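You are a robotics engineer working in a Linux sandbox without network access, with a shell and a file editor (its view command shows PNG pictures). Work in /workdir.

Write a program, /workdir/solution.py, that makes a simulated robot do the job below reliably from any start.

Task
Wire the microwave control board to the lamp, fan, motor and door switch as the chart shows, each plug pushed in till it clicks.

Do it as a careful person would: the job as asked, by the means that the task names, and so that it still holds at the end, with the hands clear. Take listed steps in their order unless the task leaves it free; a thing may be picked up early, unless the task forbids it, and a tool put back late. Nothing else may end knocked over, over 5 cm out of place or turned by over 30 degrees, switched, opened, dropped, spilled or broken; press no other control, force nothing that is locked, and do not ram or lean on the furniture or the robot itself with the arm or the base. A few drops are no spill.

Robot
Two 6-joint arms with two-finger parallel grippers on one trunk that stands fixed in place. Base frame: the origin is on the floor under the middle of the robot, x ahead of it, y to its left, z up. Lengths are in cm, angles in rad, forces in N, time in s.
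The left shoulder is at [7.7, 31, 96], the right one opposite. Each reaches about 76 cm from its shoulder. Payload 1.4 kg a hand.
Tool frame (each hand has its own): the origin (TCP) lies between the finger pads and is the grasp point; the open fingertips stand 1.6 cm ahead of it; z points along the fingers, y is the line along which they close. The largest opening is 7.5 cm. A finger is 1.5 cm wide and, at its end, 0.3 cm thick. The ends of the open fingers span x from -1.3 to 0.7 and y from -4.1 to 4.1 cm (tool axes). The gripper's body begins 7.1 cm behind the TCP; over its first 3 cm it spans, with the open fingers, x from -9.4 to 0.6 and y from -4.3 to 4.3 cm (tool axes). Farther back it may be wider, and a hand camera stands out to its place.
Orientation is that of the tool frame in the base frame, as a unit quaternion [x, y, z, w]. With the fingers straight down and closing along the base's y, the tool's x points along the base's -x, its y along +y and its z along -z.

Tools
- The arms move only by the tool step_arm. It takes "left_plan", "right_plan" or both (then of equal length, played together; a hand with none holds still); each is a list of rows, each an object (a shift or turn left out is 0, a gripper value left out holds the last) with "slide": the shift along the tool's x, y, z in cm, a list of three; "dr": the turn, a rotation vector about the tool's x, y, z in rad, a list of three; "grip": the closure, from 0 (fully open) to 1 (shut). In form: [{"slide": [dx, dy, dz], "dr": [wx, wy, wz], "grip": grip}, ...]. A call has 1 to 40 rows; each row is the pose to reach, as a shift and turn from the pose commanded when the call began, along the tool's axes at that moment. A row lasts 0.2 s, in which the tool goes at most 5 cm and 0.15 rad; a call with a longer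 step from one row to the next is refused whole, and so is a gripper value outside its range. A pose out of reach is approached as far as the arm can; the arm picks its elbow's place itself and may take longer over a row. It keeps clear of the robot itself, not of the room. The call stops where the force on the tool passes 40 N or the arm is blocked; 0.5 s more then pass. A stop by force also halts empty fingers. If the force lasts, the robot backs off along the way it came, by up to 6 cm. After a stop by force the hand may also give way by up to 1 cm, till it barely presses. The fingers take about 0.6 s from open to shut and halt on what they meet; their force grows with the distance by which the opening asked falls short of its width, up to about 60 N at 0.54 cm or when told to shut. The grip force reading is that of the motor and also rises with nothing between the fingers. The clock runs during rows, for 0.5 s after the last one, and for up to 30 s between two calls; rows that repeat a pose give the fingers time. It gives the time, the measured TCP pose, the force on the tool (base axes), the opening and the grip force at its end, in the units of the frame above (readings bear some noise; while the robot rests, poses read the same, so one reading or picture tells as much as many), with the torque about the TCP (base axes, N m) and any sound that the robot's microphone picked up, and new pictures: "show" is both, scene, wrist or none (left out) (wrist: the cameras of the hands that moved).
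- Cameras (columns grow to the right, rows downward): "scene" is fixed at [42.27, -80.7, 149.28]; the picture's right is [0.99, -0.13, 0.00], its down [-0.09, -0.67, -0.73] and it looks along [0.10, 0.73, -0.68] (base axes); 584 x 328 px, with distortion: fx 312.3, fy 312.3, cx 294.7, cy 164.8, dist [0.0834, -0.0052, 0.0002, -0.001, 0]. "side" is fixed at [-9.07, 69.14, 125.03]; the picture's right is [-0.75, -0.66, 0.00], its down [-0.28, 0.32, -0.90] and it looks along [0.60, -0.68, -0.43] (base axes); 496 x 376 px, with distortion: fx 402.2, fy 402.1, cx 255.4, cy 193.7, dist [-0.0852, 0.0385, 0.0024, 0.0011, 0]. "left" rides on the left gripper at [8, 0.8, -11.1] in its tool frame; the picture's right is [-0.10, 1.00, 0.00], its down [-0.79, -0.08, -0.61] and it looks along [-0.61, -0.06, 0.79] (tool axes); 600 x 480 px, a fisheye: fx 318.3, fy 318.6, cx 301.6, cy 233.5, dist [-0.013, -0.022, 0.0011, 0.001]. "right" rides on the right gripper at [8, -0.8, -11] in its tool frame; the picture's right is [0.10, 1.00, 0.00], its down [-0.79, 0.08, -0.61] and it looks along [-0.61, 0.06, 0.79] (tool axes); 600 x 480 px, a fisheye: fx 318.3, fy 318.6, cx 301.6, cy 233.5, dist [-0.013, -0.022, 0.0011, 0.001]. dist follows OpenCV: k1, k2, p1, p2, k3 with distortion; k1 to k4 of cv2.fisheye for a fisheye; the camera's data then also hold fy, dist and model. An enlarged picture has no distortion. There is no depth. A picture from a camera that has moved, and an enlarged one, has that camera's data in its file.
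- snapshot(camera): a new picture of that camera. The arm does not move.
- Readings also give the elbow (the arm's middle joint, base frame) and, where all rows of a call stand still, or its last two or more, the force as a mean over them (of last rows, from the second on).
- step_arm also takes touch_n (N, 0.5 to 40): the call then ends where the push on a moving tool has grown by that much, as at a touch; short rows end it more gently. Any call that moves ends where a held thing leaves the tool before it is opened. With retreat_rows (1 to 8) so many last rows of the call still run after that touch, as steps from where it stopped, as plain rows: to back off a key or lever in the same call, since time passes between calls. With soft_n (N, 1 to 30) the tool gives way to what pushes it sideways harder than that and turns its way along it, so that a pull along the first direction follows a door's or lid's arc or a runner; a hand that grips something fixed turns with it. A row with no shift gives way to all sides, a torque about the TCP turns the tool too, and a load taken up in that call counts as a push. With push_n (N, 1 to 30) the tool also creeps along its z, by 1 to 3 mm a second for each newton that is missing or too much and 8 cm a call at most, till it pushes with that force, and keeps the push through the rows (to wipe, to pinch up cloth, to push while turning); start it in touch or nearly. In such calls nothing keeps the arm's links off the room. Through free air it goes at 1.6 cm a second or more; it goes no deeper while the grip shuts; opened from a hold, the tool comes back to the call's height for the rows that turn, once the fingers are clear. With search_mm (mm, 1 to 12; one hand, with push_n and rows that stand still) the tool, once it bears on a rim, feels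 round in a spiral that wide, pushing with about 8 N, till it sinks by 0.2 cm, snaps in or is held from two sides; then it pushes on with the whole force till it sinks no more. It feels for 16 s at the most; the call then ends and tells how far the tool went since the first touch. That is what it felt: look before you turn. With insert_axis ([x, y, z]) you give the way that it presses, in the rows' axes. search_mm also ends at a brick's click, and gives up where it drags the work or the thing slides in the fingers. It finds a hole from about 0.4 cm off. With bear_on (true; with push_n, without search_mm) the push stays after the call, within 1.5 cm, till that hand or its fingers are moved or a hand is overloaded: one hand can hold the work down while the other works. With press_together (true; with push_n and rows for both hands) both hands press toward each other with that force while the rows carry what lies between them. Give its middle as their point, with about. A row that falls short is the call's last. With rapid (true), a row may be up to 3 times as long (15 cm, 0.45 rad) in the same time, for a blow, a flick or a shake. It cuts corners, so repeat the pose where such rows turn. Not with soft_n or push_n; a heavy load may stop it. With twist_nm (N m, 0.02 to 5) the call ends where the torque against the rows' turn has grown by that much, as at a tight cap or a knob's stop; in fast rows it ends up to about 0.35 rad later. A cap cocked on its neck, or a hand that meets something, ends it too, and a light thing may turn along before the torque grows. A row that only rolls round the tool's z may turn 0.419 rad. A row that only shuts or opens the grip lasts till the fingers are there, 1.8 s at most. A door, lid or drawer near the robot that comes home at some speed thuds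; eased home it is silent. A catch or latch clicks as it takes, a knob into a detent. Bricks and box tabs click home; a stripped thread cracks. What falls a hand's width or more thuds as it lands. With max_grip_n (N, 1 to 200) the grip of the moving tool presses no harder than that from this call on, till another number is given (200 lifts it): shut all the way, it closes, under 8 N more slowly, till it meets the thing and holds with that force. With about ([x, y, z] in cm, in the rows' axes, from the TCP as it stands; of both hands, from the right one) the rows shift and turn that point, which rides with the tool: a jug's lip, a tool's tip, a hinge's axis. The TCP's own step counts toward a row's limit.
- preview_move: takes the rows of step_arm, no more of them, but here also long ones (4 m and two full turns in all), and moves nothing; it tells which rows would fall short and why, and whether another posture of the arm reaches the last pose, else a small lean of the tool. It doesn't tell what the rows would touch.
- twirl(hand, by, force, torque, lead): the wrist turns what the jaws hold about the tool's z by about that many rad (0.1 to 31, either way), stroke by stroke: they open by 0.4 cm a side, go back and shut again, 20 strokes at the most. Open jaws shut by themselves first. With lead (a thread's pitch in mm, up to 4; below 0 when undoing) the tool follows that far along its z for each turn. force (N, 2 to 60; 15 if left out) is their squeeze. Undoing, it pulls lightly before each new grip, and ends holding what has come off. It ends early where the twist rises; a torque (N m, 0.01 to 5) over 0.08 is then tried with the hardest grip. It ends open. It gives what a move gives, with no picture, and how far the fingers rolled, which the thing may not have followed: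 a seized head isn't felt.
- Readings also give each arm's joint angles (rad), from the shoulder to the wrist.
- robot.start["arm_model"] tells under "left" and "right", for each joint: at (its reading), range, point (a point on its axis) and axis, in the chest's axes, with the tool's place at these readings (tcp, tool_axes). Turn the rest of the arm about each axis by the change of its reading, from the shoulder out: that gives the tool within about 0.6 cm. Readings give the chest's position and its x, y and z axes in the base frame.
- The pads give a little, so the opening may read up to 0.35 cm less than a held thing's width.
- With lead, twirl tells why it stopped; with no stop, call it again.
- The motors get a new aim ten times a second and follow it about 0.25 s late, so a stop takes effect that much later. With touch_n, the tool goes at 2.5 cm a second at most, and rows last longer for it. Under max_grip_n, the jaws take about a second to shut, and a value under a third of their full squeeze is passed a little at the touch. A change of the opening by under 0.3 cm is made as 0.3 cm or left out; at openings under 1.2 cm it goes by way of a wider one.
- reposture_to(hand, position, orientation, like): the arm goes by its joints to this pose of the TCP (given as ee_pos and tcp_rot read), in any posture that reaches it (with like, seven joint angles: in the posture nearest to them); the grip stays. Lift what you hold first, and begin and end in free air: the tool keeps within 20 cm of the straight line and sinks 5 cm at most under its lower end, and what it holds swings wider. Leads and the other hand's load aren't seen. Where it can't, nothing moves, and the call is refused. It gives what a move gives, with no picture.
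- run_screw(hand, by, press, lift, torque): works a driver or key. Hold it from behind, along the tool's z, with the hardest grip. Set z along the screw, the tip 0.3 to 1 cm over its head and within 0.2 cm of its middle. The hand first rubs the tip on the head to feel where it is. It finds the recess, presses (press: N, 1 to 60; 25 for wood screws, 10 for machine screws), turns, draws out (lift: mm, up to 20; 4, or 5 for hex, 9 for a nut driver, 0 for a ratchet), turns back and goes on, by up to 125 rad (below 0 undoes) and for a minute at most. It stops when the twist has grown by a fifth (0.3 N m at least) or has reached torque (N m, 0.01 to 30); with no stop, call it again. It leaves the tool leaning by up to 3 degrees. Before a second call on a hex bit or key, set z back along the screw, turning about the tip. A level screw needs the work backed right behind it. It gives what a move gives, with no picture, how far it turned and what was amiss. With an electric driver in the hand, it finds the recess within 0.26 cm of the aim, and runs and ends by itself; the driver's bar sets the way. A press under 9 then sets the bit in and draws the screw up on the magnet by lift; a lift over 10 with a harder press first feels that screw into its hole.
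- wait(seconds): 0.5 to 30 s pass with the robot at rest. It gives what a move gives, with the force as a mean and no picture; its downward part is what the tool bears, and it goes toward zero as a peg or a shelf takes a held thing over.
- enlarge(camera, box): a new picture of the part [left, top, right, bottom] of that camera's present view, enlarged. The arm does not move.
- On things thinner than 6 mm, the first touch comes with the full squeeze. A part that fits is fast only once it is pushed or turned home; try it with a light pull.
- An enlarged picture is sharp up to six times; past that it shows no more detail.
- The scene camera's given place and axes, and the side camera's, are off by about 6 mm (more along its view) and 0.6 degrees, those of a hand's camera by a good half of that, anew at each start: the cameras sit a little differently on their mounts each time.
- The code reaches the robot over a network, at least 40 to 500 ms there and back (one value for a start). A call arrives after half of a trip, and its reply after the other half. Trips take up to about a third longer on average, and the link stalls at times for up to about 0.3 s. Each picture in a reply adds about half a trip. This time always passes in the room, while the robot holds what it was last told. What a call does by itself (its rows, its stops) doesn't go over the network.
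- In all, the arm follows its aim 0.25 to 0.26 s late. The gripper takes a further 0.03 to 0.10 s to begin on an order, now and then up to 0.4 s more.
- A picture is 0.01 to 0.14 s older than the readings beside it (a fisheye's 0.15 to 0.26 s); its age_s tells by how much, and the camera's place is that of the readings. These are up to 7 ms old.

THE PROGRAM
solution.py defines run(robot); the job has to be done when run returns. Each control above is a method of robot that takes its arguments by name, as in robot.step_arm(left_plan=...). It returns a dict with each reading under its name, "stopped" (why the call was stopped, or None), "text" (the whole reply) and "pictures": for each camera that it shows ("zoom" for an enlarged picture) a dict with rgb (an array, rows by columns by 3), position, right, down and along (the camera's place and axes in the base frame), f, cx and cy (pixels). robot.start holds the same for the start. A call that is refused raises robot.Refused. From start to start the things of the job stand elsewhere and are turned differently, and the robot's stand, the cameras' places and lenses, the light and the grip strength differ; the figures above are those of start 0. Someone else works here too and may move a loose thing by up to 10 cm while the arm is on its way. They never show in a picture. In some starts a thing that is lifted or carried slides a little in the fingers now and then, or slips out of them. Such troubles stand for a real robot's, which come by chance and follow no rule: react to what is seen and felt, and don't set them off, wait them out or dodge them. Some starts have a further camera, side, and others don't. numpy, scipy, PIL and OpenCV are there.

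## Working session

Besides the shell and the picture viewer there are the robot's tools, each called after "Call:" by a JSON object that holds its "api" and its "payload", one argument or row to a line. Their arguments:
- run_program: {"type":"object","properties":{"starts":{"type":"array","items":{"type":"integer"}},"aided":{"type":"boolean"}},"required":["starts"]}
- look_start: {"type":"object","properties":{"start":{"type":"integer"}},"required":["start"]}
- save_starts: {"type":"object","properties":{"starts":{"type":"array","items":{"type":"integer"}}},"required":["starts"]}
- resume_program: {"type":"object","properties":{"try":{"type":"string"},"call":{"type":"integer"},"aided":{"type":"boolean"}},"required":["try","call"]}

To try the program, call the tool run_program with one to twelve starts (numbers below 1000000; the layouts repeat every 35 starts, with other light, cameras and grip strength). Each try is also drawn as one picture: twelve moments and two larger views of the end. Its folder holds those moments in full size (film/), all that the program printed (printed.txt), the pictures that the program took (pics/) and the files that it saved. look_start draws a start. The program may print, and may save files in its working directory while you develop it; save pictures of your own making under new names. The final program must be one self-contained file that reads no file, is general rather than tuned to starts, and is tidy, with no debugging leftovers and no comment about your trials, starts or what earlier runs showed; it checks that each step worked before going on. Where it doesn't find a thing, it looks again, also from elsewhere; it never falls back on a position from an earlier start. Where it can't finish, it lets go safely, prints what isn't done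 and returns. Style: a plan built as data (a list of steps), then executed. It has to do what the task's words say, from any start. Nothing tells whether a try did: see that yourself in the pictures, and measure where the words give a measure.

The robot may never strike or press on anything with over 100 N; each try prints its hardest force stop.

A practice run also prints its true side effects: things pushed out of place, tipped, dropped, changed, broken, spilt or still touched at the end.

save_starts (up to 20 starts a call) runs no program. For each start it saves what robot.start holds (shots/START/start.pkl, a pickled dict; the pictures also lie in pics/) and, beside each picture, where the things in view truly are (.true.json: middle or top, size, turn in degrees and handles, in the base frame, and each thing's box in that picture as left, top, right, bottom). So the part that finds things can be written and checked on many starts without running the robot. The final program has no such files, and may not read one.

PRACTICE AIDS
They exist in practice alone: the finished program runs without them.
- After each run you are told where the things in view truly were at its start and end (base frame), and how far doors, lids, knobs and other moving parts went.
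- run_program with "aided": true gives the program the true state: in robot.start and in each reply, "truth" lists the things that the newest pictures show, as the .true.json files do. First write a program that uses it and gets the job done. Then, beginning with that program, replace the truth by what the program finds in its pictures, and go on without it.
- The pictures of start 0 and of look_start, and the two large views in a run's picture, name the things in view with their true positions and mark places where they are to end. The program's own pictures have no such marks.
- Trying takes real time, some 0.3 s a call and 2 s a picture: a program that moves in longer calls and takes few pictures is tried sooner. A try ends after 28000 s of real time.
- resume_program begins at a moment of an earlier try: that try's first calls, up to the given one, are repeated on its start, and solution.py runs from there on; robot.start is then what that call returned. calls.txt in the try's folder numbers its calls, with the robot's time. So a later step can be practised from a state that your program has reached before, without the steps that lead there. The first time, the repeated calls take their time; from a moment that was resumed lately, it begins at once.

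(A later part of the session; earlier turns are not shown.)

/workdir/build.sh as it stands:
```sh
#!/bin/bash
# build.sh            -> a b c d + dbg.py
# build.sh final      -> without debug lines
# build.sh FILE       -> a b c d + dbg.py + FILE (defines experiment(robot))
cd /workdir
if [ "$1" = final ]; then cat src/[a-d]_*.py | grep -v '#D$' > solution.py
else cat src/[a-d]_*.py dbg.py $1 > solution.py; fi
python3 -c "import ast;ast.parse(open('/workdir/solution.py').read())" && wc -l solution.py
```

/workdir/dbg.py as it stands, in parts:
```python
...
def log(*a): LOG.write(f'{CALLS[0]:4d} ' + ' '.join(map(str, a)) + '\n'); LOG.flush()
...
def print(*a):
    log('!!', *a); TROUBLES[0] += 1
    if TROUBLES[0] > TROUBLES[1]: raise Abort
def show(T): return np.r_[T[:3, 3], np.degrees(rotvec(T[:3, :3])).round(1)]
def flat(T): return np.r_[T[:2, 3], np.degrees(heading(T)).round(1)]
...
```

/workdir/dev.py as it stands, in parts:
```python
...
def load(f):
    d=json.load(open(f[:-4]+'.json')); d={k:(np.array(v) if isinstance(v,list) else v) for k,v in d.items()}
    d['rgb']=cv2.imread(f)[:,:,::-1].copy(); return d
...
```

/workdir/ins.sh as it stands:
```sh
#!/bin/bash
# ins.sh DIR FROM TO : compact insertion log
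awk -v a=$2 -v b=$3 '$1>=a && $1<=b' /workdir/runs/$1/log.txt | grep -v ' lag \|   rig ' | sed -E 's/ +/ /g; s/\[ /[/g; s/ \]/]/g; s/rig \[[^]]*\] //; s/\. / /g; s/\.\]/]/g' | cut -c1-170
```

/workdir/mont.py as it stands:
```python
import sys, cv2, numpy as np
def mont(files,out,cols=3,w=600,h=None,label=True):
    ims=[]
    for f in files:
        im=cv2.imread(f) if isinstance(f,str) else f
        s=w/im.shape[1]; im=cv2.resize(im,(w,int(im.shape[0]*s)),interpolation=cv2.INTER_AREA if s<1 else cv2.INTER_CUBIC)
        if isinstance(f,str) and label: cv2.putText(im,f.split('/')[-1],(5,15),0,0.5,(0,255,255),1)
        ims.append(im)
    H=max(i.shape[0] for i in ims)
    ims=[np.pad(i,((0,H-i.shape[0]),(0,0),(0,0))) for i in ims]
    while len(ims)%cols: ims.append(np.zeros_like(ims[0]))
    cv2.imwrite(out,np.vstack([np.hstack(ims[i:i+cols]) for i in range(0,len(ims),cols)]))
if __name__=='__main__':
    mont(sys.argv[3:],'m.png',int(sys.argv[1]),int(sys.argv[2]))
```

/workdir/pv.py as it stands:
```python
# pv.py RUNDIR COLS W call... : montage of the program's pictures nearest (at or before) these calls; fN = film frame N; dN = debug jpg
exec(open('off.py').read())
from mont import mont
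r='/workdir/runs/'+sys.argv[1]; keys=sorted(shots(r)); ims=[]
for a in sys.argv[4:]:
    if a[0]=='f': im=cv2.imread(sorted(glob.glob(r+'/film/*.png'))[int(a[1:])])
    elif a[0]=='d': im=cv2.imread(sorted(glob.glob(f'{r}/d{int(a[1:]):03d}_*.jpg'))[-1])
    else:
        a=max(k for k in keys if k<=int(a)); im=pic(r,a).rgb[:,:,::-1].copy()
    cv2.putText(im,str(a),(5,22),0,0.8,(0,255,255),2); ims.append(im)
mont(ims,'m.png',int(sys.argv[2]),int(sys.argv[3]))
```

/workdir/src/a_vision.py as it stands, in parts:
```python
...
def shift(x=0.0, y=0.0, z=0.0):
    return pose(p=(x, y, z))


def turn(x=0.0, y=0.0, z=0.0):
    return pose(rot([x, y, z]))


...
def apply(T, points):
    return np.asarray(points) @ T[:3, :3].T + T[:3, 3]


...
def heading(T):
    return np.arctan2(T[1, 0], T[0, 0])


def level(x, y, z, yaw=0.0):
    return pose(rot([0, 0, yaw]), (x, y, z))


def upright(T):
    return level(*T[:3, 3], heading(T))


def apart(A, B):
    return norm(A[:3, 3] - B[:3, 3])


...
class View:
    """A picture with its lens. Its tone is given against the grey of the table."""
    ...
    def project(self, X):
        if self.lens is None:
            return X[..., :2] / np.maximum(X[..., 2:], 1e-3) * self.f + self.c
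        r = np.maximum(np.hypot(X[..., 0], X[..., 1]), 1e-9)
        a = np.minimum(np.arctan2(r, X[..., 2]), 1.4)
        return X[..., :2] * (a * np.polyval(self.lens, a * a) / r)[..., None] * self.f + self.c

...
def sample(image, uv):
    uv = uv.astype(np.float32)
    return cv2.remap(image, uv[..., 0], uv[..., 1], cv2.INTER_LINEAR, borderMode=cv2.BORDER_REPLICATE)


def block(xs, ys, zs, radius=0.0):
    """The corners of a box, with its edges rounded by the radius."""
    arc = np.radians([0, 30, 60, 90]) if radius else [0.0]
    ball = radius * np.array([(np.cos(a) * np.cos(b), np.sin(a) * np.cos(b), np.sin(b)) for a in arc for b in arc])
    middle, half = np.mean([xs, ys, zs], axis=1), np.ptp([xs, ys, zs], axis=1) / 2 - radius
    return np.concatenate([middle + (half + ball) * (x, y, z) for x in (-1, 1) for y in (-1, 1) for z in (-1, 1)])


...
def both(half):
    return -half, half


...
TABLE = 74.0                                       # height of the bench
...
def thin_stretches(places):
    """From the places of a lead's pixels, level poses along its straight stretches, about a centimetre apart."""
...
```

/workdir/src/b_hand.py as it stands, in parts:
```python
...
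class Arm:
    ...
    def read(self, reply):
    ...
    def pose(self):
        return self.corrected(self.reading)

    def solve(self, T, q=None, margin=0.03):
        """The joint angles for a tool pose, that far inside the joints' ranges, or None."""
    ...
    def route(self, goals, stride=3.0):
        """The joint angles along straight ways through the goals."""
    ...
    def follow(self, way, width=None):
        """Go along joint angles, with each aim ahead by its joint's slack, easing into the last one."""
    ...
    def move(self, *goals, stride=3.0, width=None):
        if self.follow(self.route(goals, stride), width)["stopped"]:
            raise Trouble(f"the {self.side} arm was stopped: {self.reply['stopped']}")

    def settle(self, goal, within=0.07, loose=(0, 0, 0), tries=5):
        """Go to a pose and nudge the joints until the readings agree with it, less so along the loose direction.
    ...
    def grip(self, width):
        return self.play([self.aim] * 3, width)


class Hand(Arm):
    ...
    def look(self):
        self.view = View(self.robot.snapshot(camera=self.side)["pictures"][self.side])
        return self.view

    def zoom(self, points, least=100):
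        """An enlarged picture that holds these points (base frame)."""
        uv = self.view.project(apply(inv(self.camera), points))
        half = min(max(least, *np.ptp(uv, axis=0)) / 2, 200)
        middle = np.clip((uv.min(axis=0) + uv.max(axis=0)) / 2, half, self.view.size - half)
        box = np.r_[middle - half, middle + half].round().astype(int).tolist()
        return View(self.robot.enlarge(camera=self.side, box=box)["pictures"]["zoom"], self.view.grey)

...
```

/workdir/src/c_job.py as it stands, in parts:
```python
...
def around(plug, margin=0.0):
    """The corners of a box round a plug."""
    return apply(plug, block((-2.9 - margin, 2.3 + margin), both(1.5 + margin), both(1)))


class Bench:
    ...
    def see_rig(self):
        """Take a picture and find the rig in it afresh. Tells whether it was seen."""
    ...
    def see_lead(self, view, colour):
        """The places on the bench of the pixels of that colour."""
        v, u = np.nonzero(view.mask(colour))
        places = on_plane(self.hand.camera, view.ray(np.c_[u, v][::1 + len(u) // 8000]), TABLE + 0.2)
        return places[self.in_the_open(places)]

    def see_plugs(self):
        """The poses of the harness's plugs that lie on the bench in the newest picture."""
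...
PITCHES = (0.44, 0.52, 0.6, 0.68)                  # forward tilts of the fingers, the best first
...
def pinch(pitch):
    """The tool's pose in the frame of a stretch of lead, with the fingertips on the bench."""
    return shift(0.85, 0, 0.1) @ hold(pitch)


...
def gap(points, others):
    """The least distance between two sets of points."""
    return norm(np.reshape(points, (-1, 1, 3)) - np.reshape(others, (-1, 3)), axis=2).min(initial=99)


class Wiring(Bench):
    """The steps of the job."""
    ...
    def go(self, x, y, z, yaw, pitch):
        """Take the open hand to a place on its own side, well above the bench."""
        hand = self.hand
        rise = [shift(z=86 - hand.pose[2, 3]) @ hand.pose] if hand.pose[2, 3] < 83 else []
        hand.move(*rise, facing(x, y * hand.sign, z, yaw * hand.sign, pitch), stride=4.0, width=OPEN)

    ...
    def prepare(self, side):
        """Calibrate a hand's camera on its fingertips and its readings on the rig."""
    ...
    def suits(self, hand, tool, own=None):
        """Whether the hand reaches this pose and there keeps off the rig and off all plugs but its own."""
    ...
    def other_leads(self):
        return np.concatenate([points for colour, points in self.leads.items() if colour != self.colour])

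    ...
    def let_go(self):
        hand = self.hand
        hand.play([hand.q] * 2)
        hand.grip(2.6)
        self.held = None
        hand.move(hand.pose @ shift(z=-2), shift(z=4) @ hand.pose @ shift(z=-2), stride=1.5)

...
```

```bash
cd /workdir && cat > maps.py <<'EOF'
import json,glob,numpy as np,cv2,sys
cols=dict(yellow=(0,200,230),blue=(255,100,0),red=(0,0,255),green=(0,160,0))
ims=[]
starts=[int(a) for a in sys.argv[1:]] or range(35)
for s in starts:
    T={}
    for f in glob.glob(f'shots/{s}/pics/*.true.json'):
        for t in json.load(open(f))['things']: T[(t['name'],tuple(t['centre']))]=t
    k=2.6
    im=np.full((int(56*k),int(124*k),3),255,np.uint8)
    P=lambda p:(int((62-p[1])*k*16),int((84-p[0])*k*16))
    for (n,c),t in T.items():
        if 'rig' in n:
            a=np.radians(t['yaw']); u=np.array([np.cos(a),np.sin(a)]); v=np.array([-u[1],u[0]])
            cv2.polylines(im,[np.array([P(np.array(c[:2])+u*23.5*i+v*5.75*j) for i,j in((1,1),(1,-1),(-1,-1),(-1,1))])],True,(0,0,0),1,cv2.LINE_AA,4)
        elif 'lead' in n: cv2.polylines(im,[np.array([P(p) for p in t['corners']])],True,cols[n.split()[0]],1,cv2.LINE_AA,4)
        elif 'plug' in n: cv2.circle(im,P(c),40,cols[n.split()[0]],-1,cv2.LINE_AA,4)
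    cv2.putText(im,str(s),(3,14),0,0.5,(0,0,0),1); im[-1]=0; im[:,-1]=0
    ims.append(im)
while len(ims)%5: ims.append(np.zeros_like(ims[0]))
cv2.imwrite('m.png',np.vstack([np.hstack(ims[i:i+5]) for i in range(0,len(ims),5)]))
EOF
python3 maps.py
```

```text
(no output)
```

View /workdir/m.png

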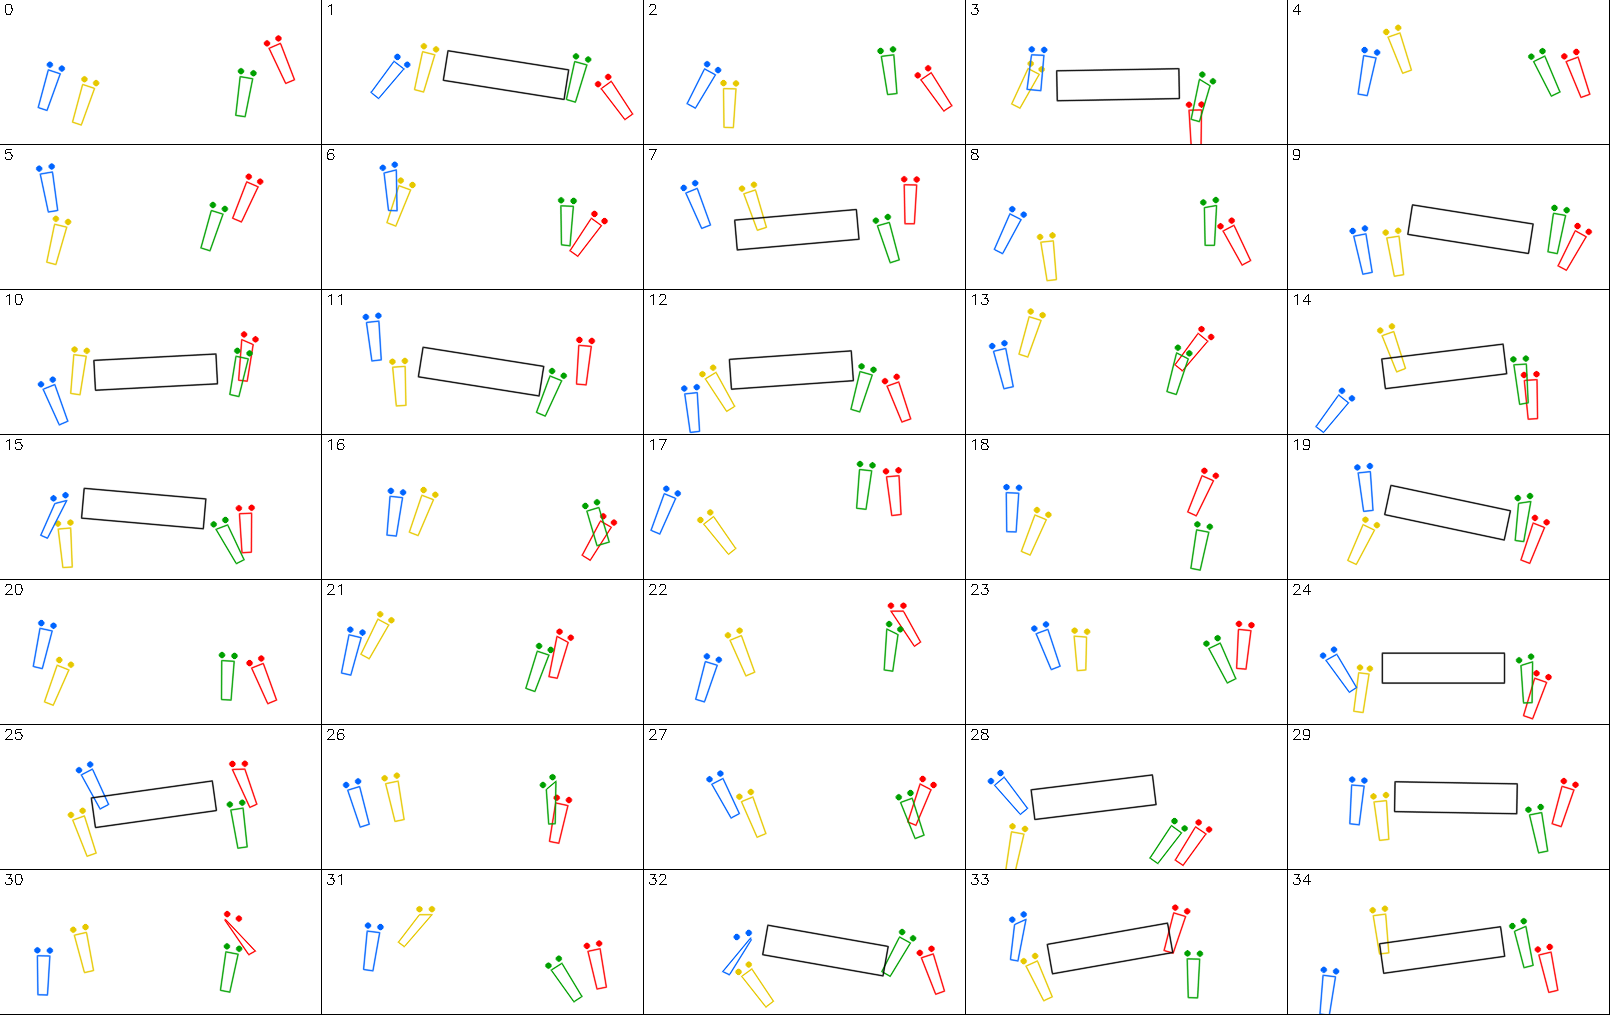

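```bash
cd /workdir && ./ins.sh 023_start3 15 60 | head -40; grep ' rig ' runs/023_start3/log.txt | awk '{print $1,$3,$4,$5,$6}' | tr '\n' ';' | cut -c1-1500; python3 pv.py 023_start3 4 480 17 32 38 100 113 135 142 221
```

```text
 15 ==== connect {'colour': 'red', 'socket': 6, 'side': 'right'} 21 cpu 2 13:34:02
 19 spot [43.71 -23.44 74.66] 0.95 [44.22 -23.45 74.73 -0.7 0.3 1.5]
 20 spot [44.14 -28.32 74.66] 0.94 [44.32 -28.28 74.77 -0.5 0.3 1.4]
 20 take insert right [44.25 -23.42 1.5] [-0.7 0.4] 0.44
 23 down 4 [44.11 -23.46 1.3] [-0.1 1.3] miss [-0.02 -0.08 -3.66 -0 -0.2 -0.1] 0.99 0
 25 down 1.2 [44.07 -23.66 1.2] [0 1.2] miss [0.13 -0.06 -0.98 0 -0.4 -0] 1.0 0
 32 down 0 [44.13 -23.5 1.3] [-0.3 1] miss [-0.02 0.12 0.13 0.8 0.7 0.1] 0.98 4
 33 ** step_arm stopped in row 1 (right hand): the force on the tool passed its limit at 40 N (the readings are from after the stop); the commanded pose is now the measur
 33 gripped 2.08
 33 !! red plug: the fingers didn't close on the plug
 39 spot [44.59 -23.37 74.66] 0.93 [45 -23.36 74.83 -0.9 1.4 2.7]
 40 spot [43.82 -28.53 74.66] 0.95 [44.3 -28.49 74.81 -0.6 0.6 1.2]
 40 take insert right [44.37 -28.45 1.2] [-0.6 0.6] 0.44
 48 down 4 [44.29 -28.32 1.2] [-0.3 1.4] miss [0.09 0.1 -3.44 -0.2 -0.2 0.8] 1.0 4
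 55 down 1.2 [44.23 -28.24 1.3] [-0.4 1.1] miss [0.16 0.09 -0.77 -0.2 -0.3 0.8] 1.0 4
5 [51.98 3.61 0.5 ];7 [51.93 3.81 0.6 ];13 [52.22 4.15 1.4 ];15 [52.67 3.65 1.6 ];18 [51.87 3.94 0.7 ];38 [51.93 3.72 0.6 ];67 [51.93 3.57 0.4 ];75 [51.94 3.62 0.6 ];83 [51.8 3.79 0.7 ];98 [51.75 3.75 0.8 ];101 [51.92 3.72 0.6 ];135 rig 0.19 0.19 ;135 red plug: the rig;141 [ 47.03 7.02 -14.1;143 [ 47.77 10.93 -15.3;164 [ 48.29 11.1 -14.8;172 [ 48.2 10.88 -15.1;180 [ 48.26 10.97 -15.1;221 [ 48.45 10.91 -15.;225 [ 48.28 10.97 -16.1;253 [ 48.02 10.47 -16.4;261 [ 47.89 10.65 -15.9;269 [ 48.03 10.71 -15.7;290 [ 48.75 9.93 -17.6;313 rig 0.29 0.29 ;313 green plug: the rig;319 [ 49.26 11.22 -15.;322 rig 0.36 0.4 ;336 rig 0.34 0.38 ;
```

View /workdir/m.png

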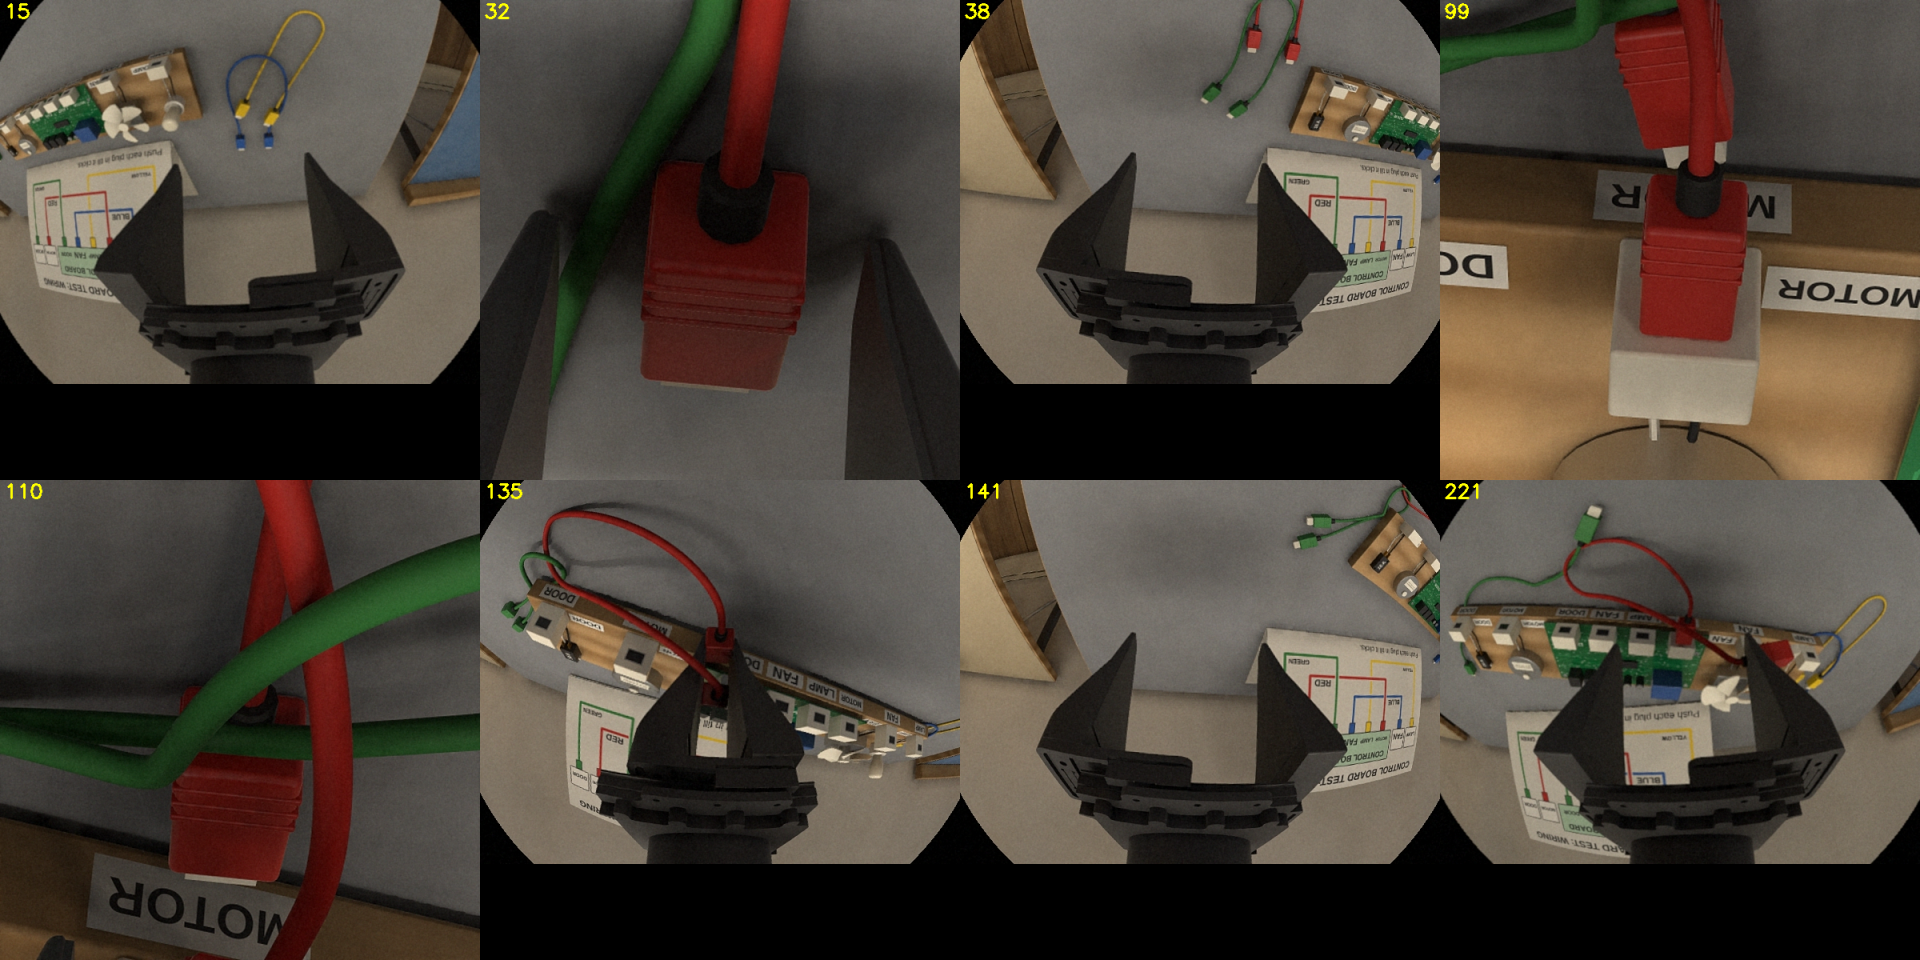

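```bash
cd /workdir && cat > cross.py <<'EOF'
exec(open('off.py').read())
from mont import mont
ims=[]
for a in sys.argv[1:]:
    s,side=int(a[:-1]),{'l':'left','r':'right'}[a[-1]]
    d=json.load(open(f'shots/{s}/pics/000_{side}.json')); d['rgb']=cv2.imread(f'shots/{s}/pics/000_{side}.png')[:,:,::-1].copy()
    v=View(d); T={}
    for f in glob.glob(f'shots/{s}/pics/*.true.json'):
        for t in json.load(open(f))['things']: T[(t['name'],tuple(t['centre']))]=t
    P=np.array([p for (n,c),t in T.items() if 'lead' in n and (c[1]>0)==(side=='left') for p in t['corners']])
    m=(P.min(0)+P.max(0))/2
    g=np.stack(np.meshgrid(np.linspace(16,-16,400),np.linspace(16,-16,400),indexing='ij'),-1)+m[:2]
    X=np.concatenate([g,np.full((400,400,1),74.3)],-1)
    im=sample(d['rgb'],v.project(apply(inv(v.given),X)))[:,:,::-1].copy()
    cv2.putText(im,a,(5,20),0,0.7,(0,255,255),2); ims.append(im)
mont(ims,'m.png',5,380)
EOF
python3 cross.py 3l 3r 6l 10r 13r 14r 16r 22r 24r 26r 27r 15l 30r 32l 19r
```

```text
(no output)
```

View /workdir/m.png

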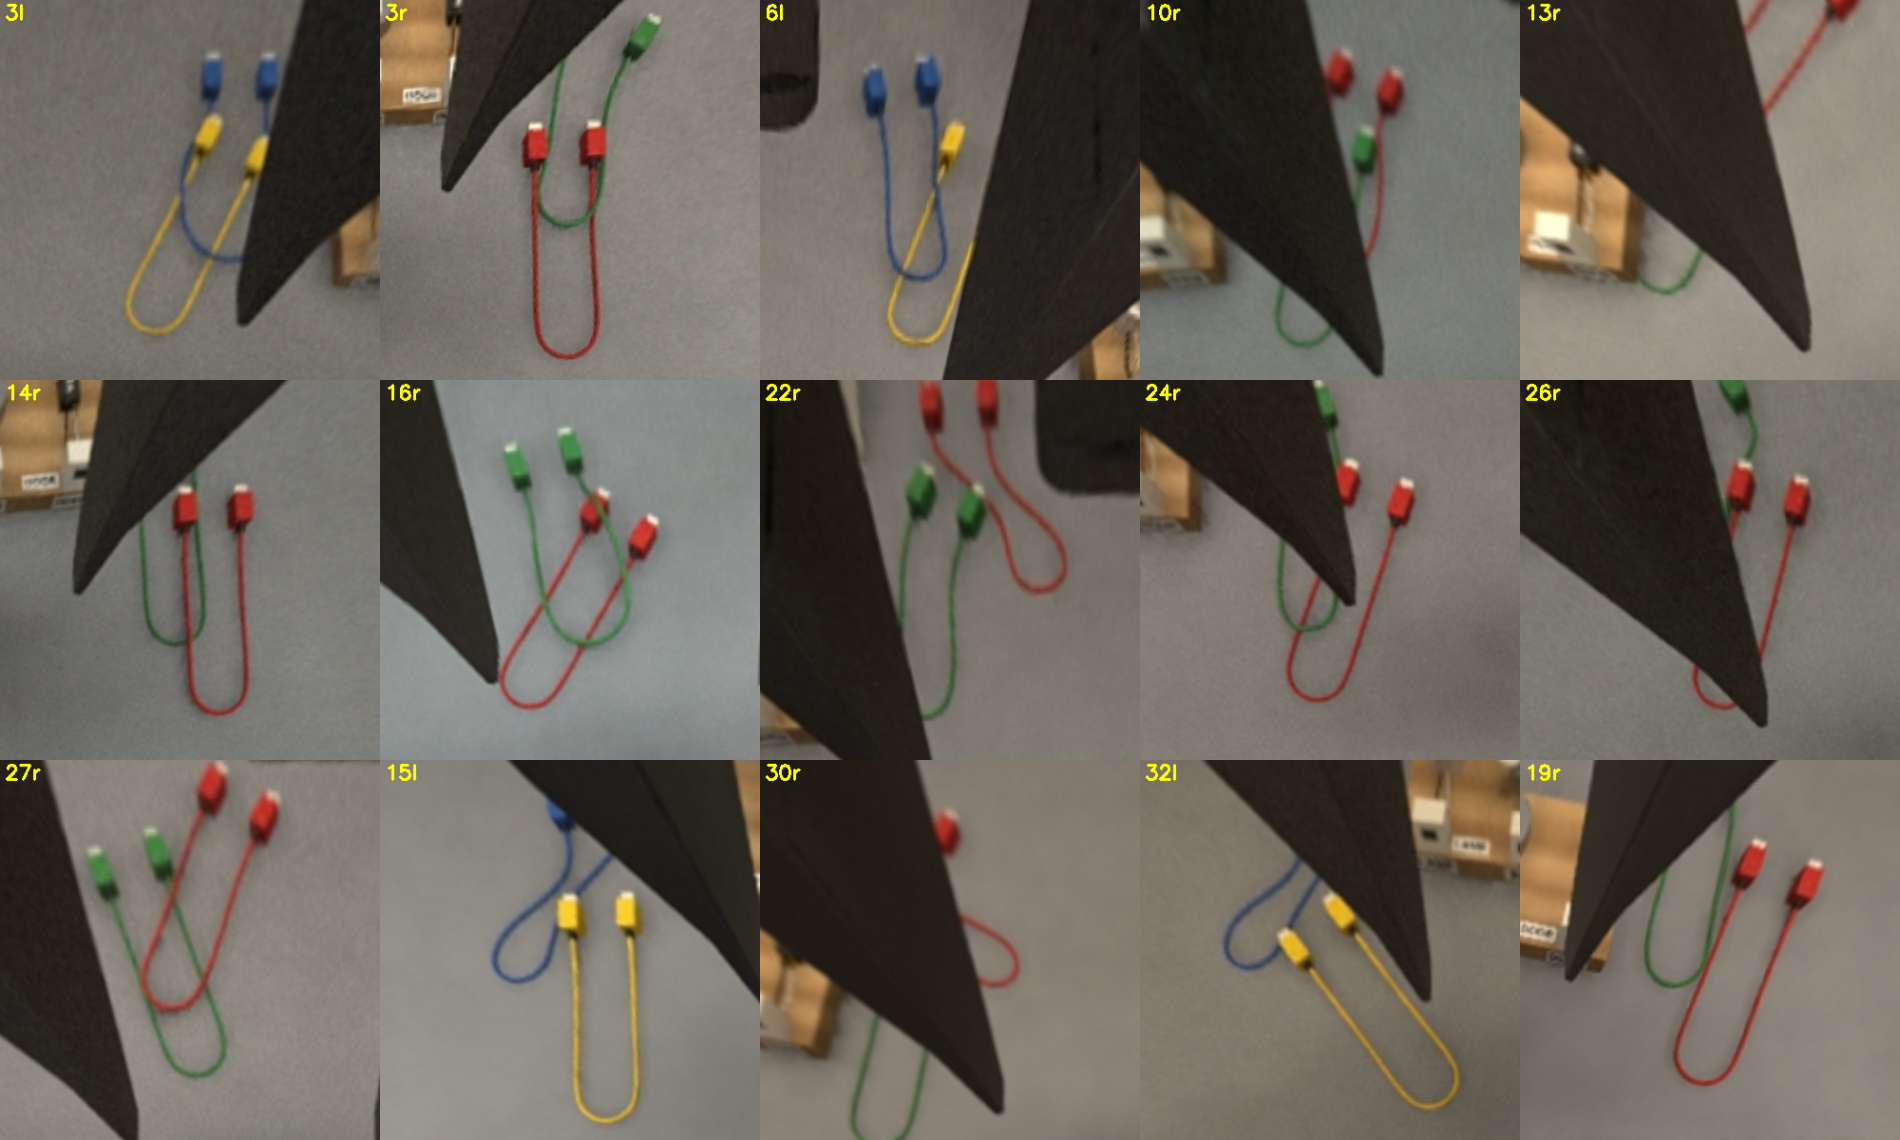

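```bash
cd /workdir
cp -r src old/v2
cat > e30.py <<'EOF'
from scipy.sparse.csgraph import dijkstra
from scipy.spatial.distance import cdist
OVERVIEW = (42, 35, 108, 0, 0.25)
CASES = {(51.6, 3.4): None}
def things(r):
    t = r.get('truth') or []
    return t['things'] if isinstance(t, dict) else t
def tell(job, tag):
    r = ROBOT[0].snapshot(camera='scene')
    log(tag, [(e['centre'], e['yaw'], e['tilt'], e.get('foot_top_z')) for e in things(r) if e['name'] == job.colour + ' harness plug'], [(e['centre'], e['yaw']) for e in things(r) if 'rig' in e['name']])
def along(points, stretches, plugs):
    points = points[np.unique(np.round(points * 2.5), axis=0, return_index=True)[1]]
    links = cdist(points, points)
    far = dijkstra(np.where(links < 1.4, links, 0), indices=[norm(points - p, axis=1).argmin() for p in plugs], min_only=True)
    return far[cdist([T[:3, 3] for T in stretches], points).argmin(axis=1)]
def experiment(robot):
    job = Wiring(robot)
    # which harness
    T = {(e['name'], tuple(e['centre'])): e for e in things(robot.start)}
    key = [round(e['centre'][0]) for (n, c), e in T.items() if n == 'yellow harness lead'][0], [round(e['centre'][1]) for (n, c), e in T.items() if n == 'yellow harness lead'][0]
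    colour, side, H, gy = TABLE_OF[key]
    job.colour = colour
    job.prepare(side); hand = job.hand
    job.go(*OVERVIEW); job.see_rig()
    plugs = job.see_plugs()
    tell(job, 'before')
    view = hand.zoom(apply(level(55, hand.sign * 34, TABLE), block(both(14), both(14), (0, 0.1))))
    pts = job.see_lead(view, colour)
    stretches = thin_stretches(pts)
    s = along(pts, stretches, [p[:3, 3] for p in plugs])
    others = job.other_leads()
    options = [(-min(far, 16) + 6 * abs(yaw) + 6 * pitch - 4 * min(gap(st[:3, 3], others), 1.8), st @ turn(z=yaw), pitch, far)
               for st, far in zip(stretches, s) if far < 20 for yaw in (0, -0.3, 0.3, -0.6, 0.6) for pitch in (0.15, 0.3, *PITCHES)]
    for _, place, pitch, far in sorted(options, key=lambda o: o[0]):
        q = hand.solve(place @ pinch(pitch), margin=0.1)
        if job.suits(hand, place @ pinch(pitch)) and q[2] > 0.8: break
    log('pinch', flat(place), pitch, far)
    hand.move(shift(z=9) @ place @ pinch(pitch), width=2.4)
    for up in (3.5, 1.2):
        hand.settle(shift(z=up) @ place @ pinch(pitch), 0.25)
        stretches = thin_stretches(job.see_lead(hand.zoom(around(place, 1)), colour))
        nearest = min(stretches, key=lambda stretch: apart(stretch, place), default=None)
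        place = level(*(nearest @ shift((inv(nearest) @ place)[0, 3]))[:3, 3], heading(place))
        log('  lead', up, flat(place))
    hand.move(shift(z=-0.7) @ place @ pinch(pitch), stride=0.7)
    hand.grip(0)
    log('  pinched', hand.width, show(inv(place @ pinch(pitch)) @ hand.pose), hand.force); hand.look()
    mid = np.mean([p[:3, 3] for p in plugs], axis=0) - place[:3, 3]
    axis = np.arctan2(mid[1], mid[0])
    def to(T, tag):
        r = hand.follow(hand.route([T @ pinch(pitch)], 1.5))
        log(tag, 'lag', (T @ pinch(pitch))[:3, 3] - hand.pose[:3, 3], hand.force, hand.width)
    for z in range(4, H + 1, 4):
        to(shift(z=z) @ place, f'up {z}')
        if z % 8 == 0 or z == H: tell(job, f'up {z}'); hand.look()
    goal = level(39, hand.sign * gy, TABLE + 0.2, heading(place) - axis)
    to(shift(x=11, z=H) @ goal, 'over'); tell(job, 'over')
    to(shift(x=5, z=H / 2) @ goal, 'half'); tell(job, 'half')
    to(shift(z=0.8) @ goal, 'down'); tell(job, 'down')
    job.let_go()
    job.go(*OVERVIEW); job.see_rig()
    for p in job.see_plugs(): log('plug', flat(p), show(inv(upright(p)) @ p)[3:5])
    tell(job, 'end'); hand.look()
EOF
python3 - <<'EOF'
import json,glob
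out={}
for s,c,side,H,gy in [(7,'yellow','left',24,32),(25,'blue','left',24,42),(13,'green','right',20,44),(16,'green','right',12,30),(3,'green','right',20,42),(27,'red','right',12,46)]:
    for f in glob.glob(f'/workdir/shots/{s}/pics/*.true.json'):
        for t in json.load(open(f))['things']:
            if t['name']=='yellow harness lead': out[(round(t['centre'][0]),round(t['centre'][1]))]=(c,side,H,gy)
print(out)
open('/workdir/e30.py','a').write(f'TABLE_OF = {out}\n')
EOF
./build.sh e30.py
```

```text
{(58, 19): ('yellow', 'left', 24, 32), (40, 29): ('blue', 'left', 24, 42), (65, 38): ('green', 'right', 20, 44), (52, 25): ('green', 'right', 12, 30), (49, 40): ('green', 'right', 20, 42), (48, 19): ('red', 'right', 12, 46)}
1398 solution.py
```

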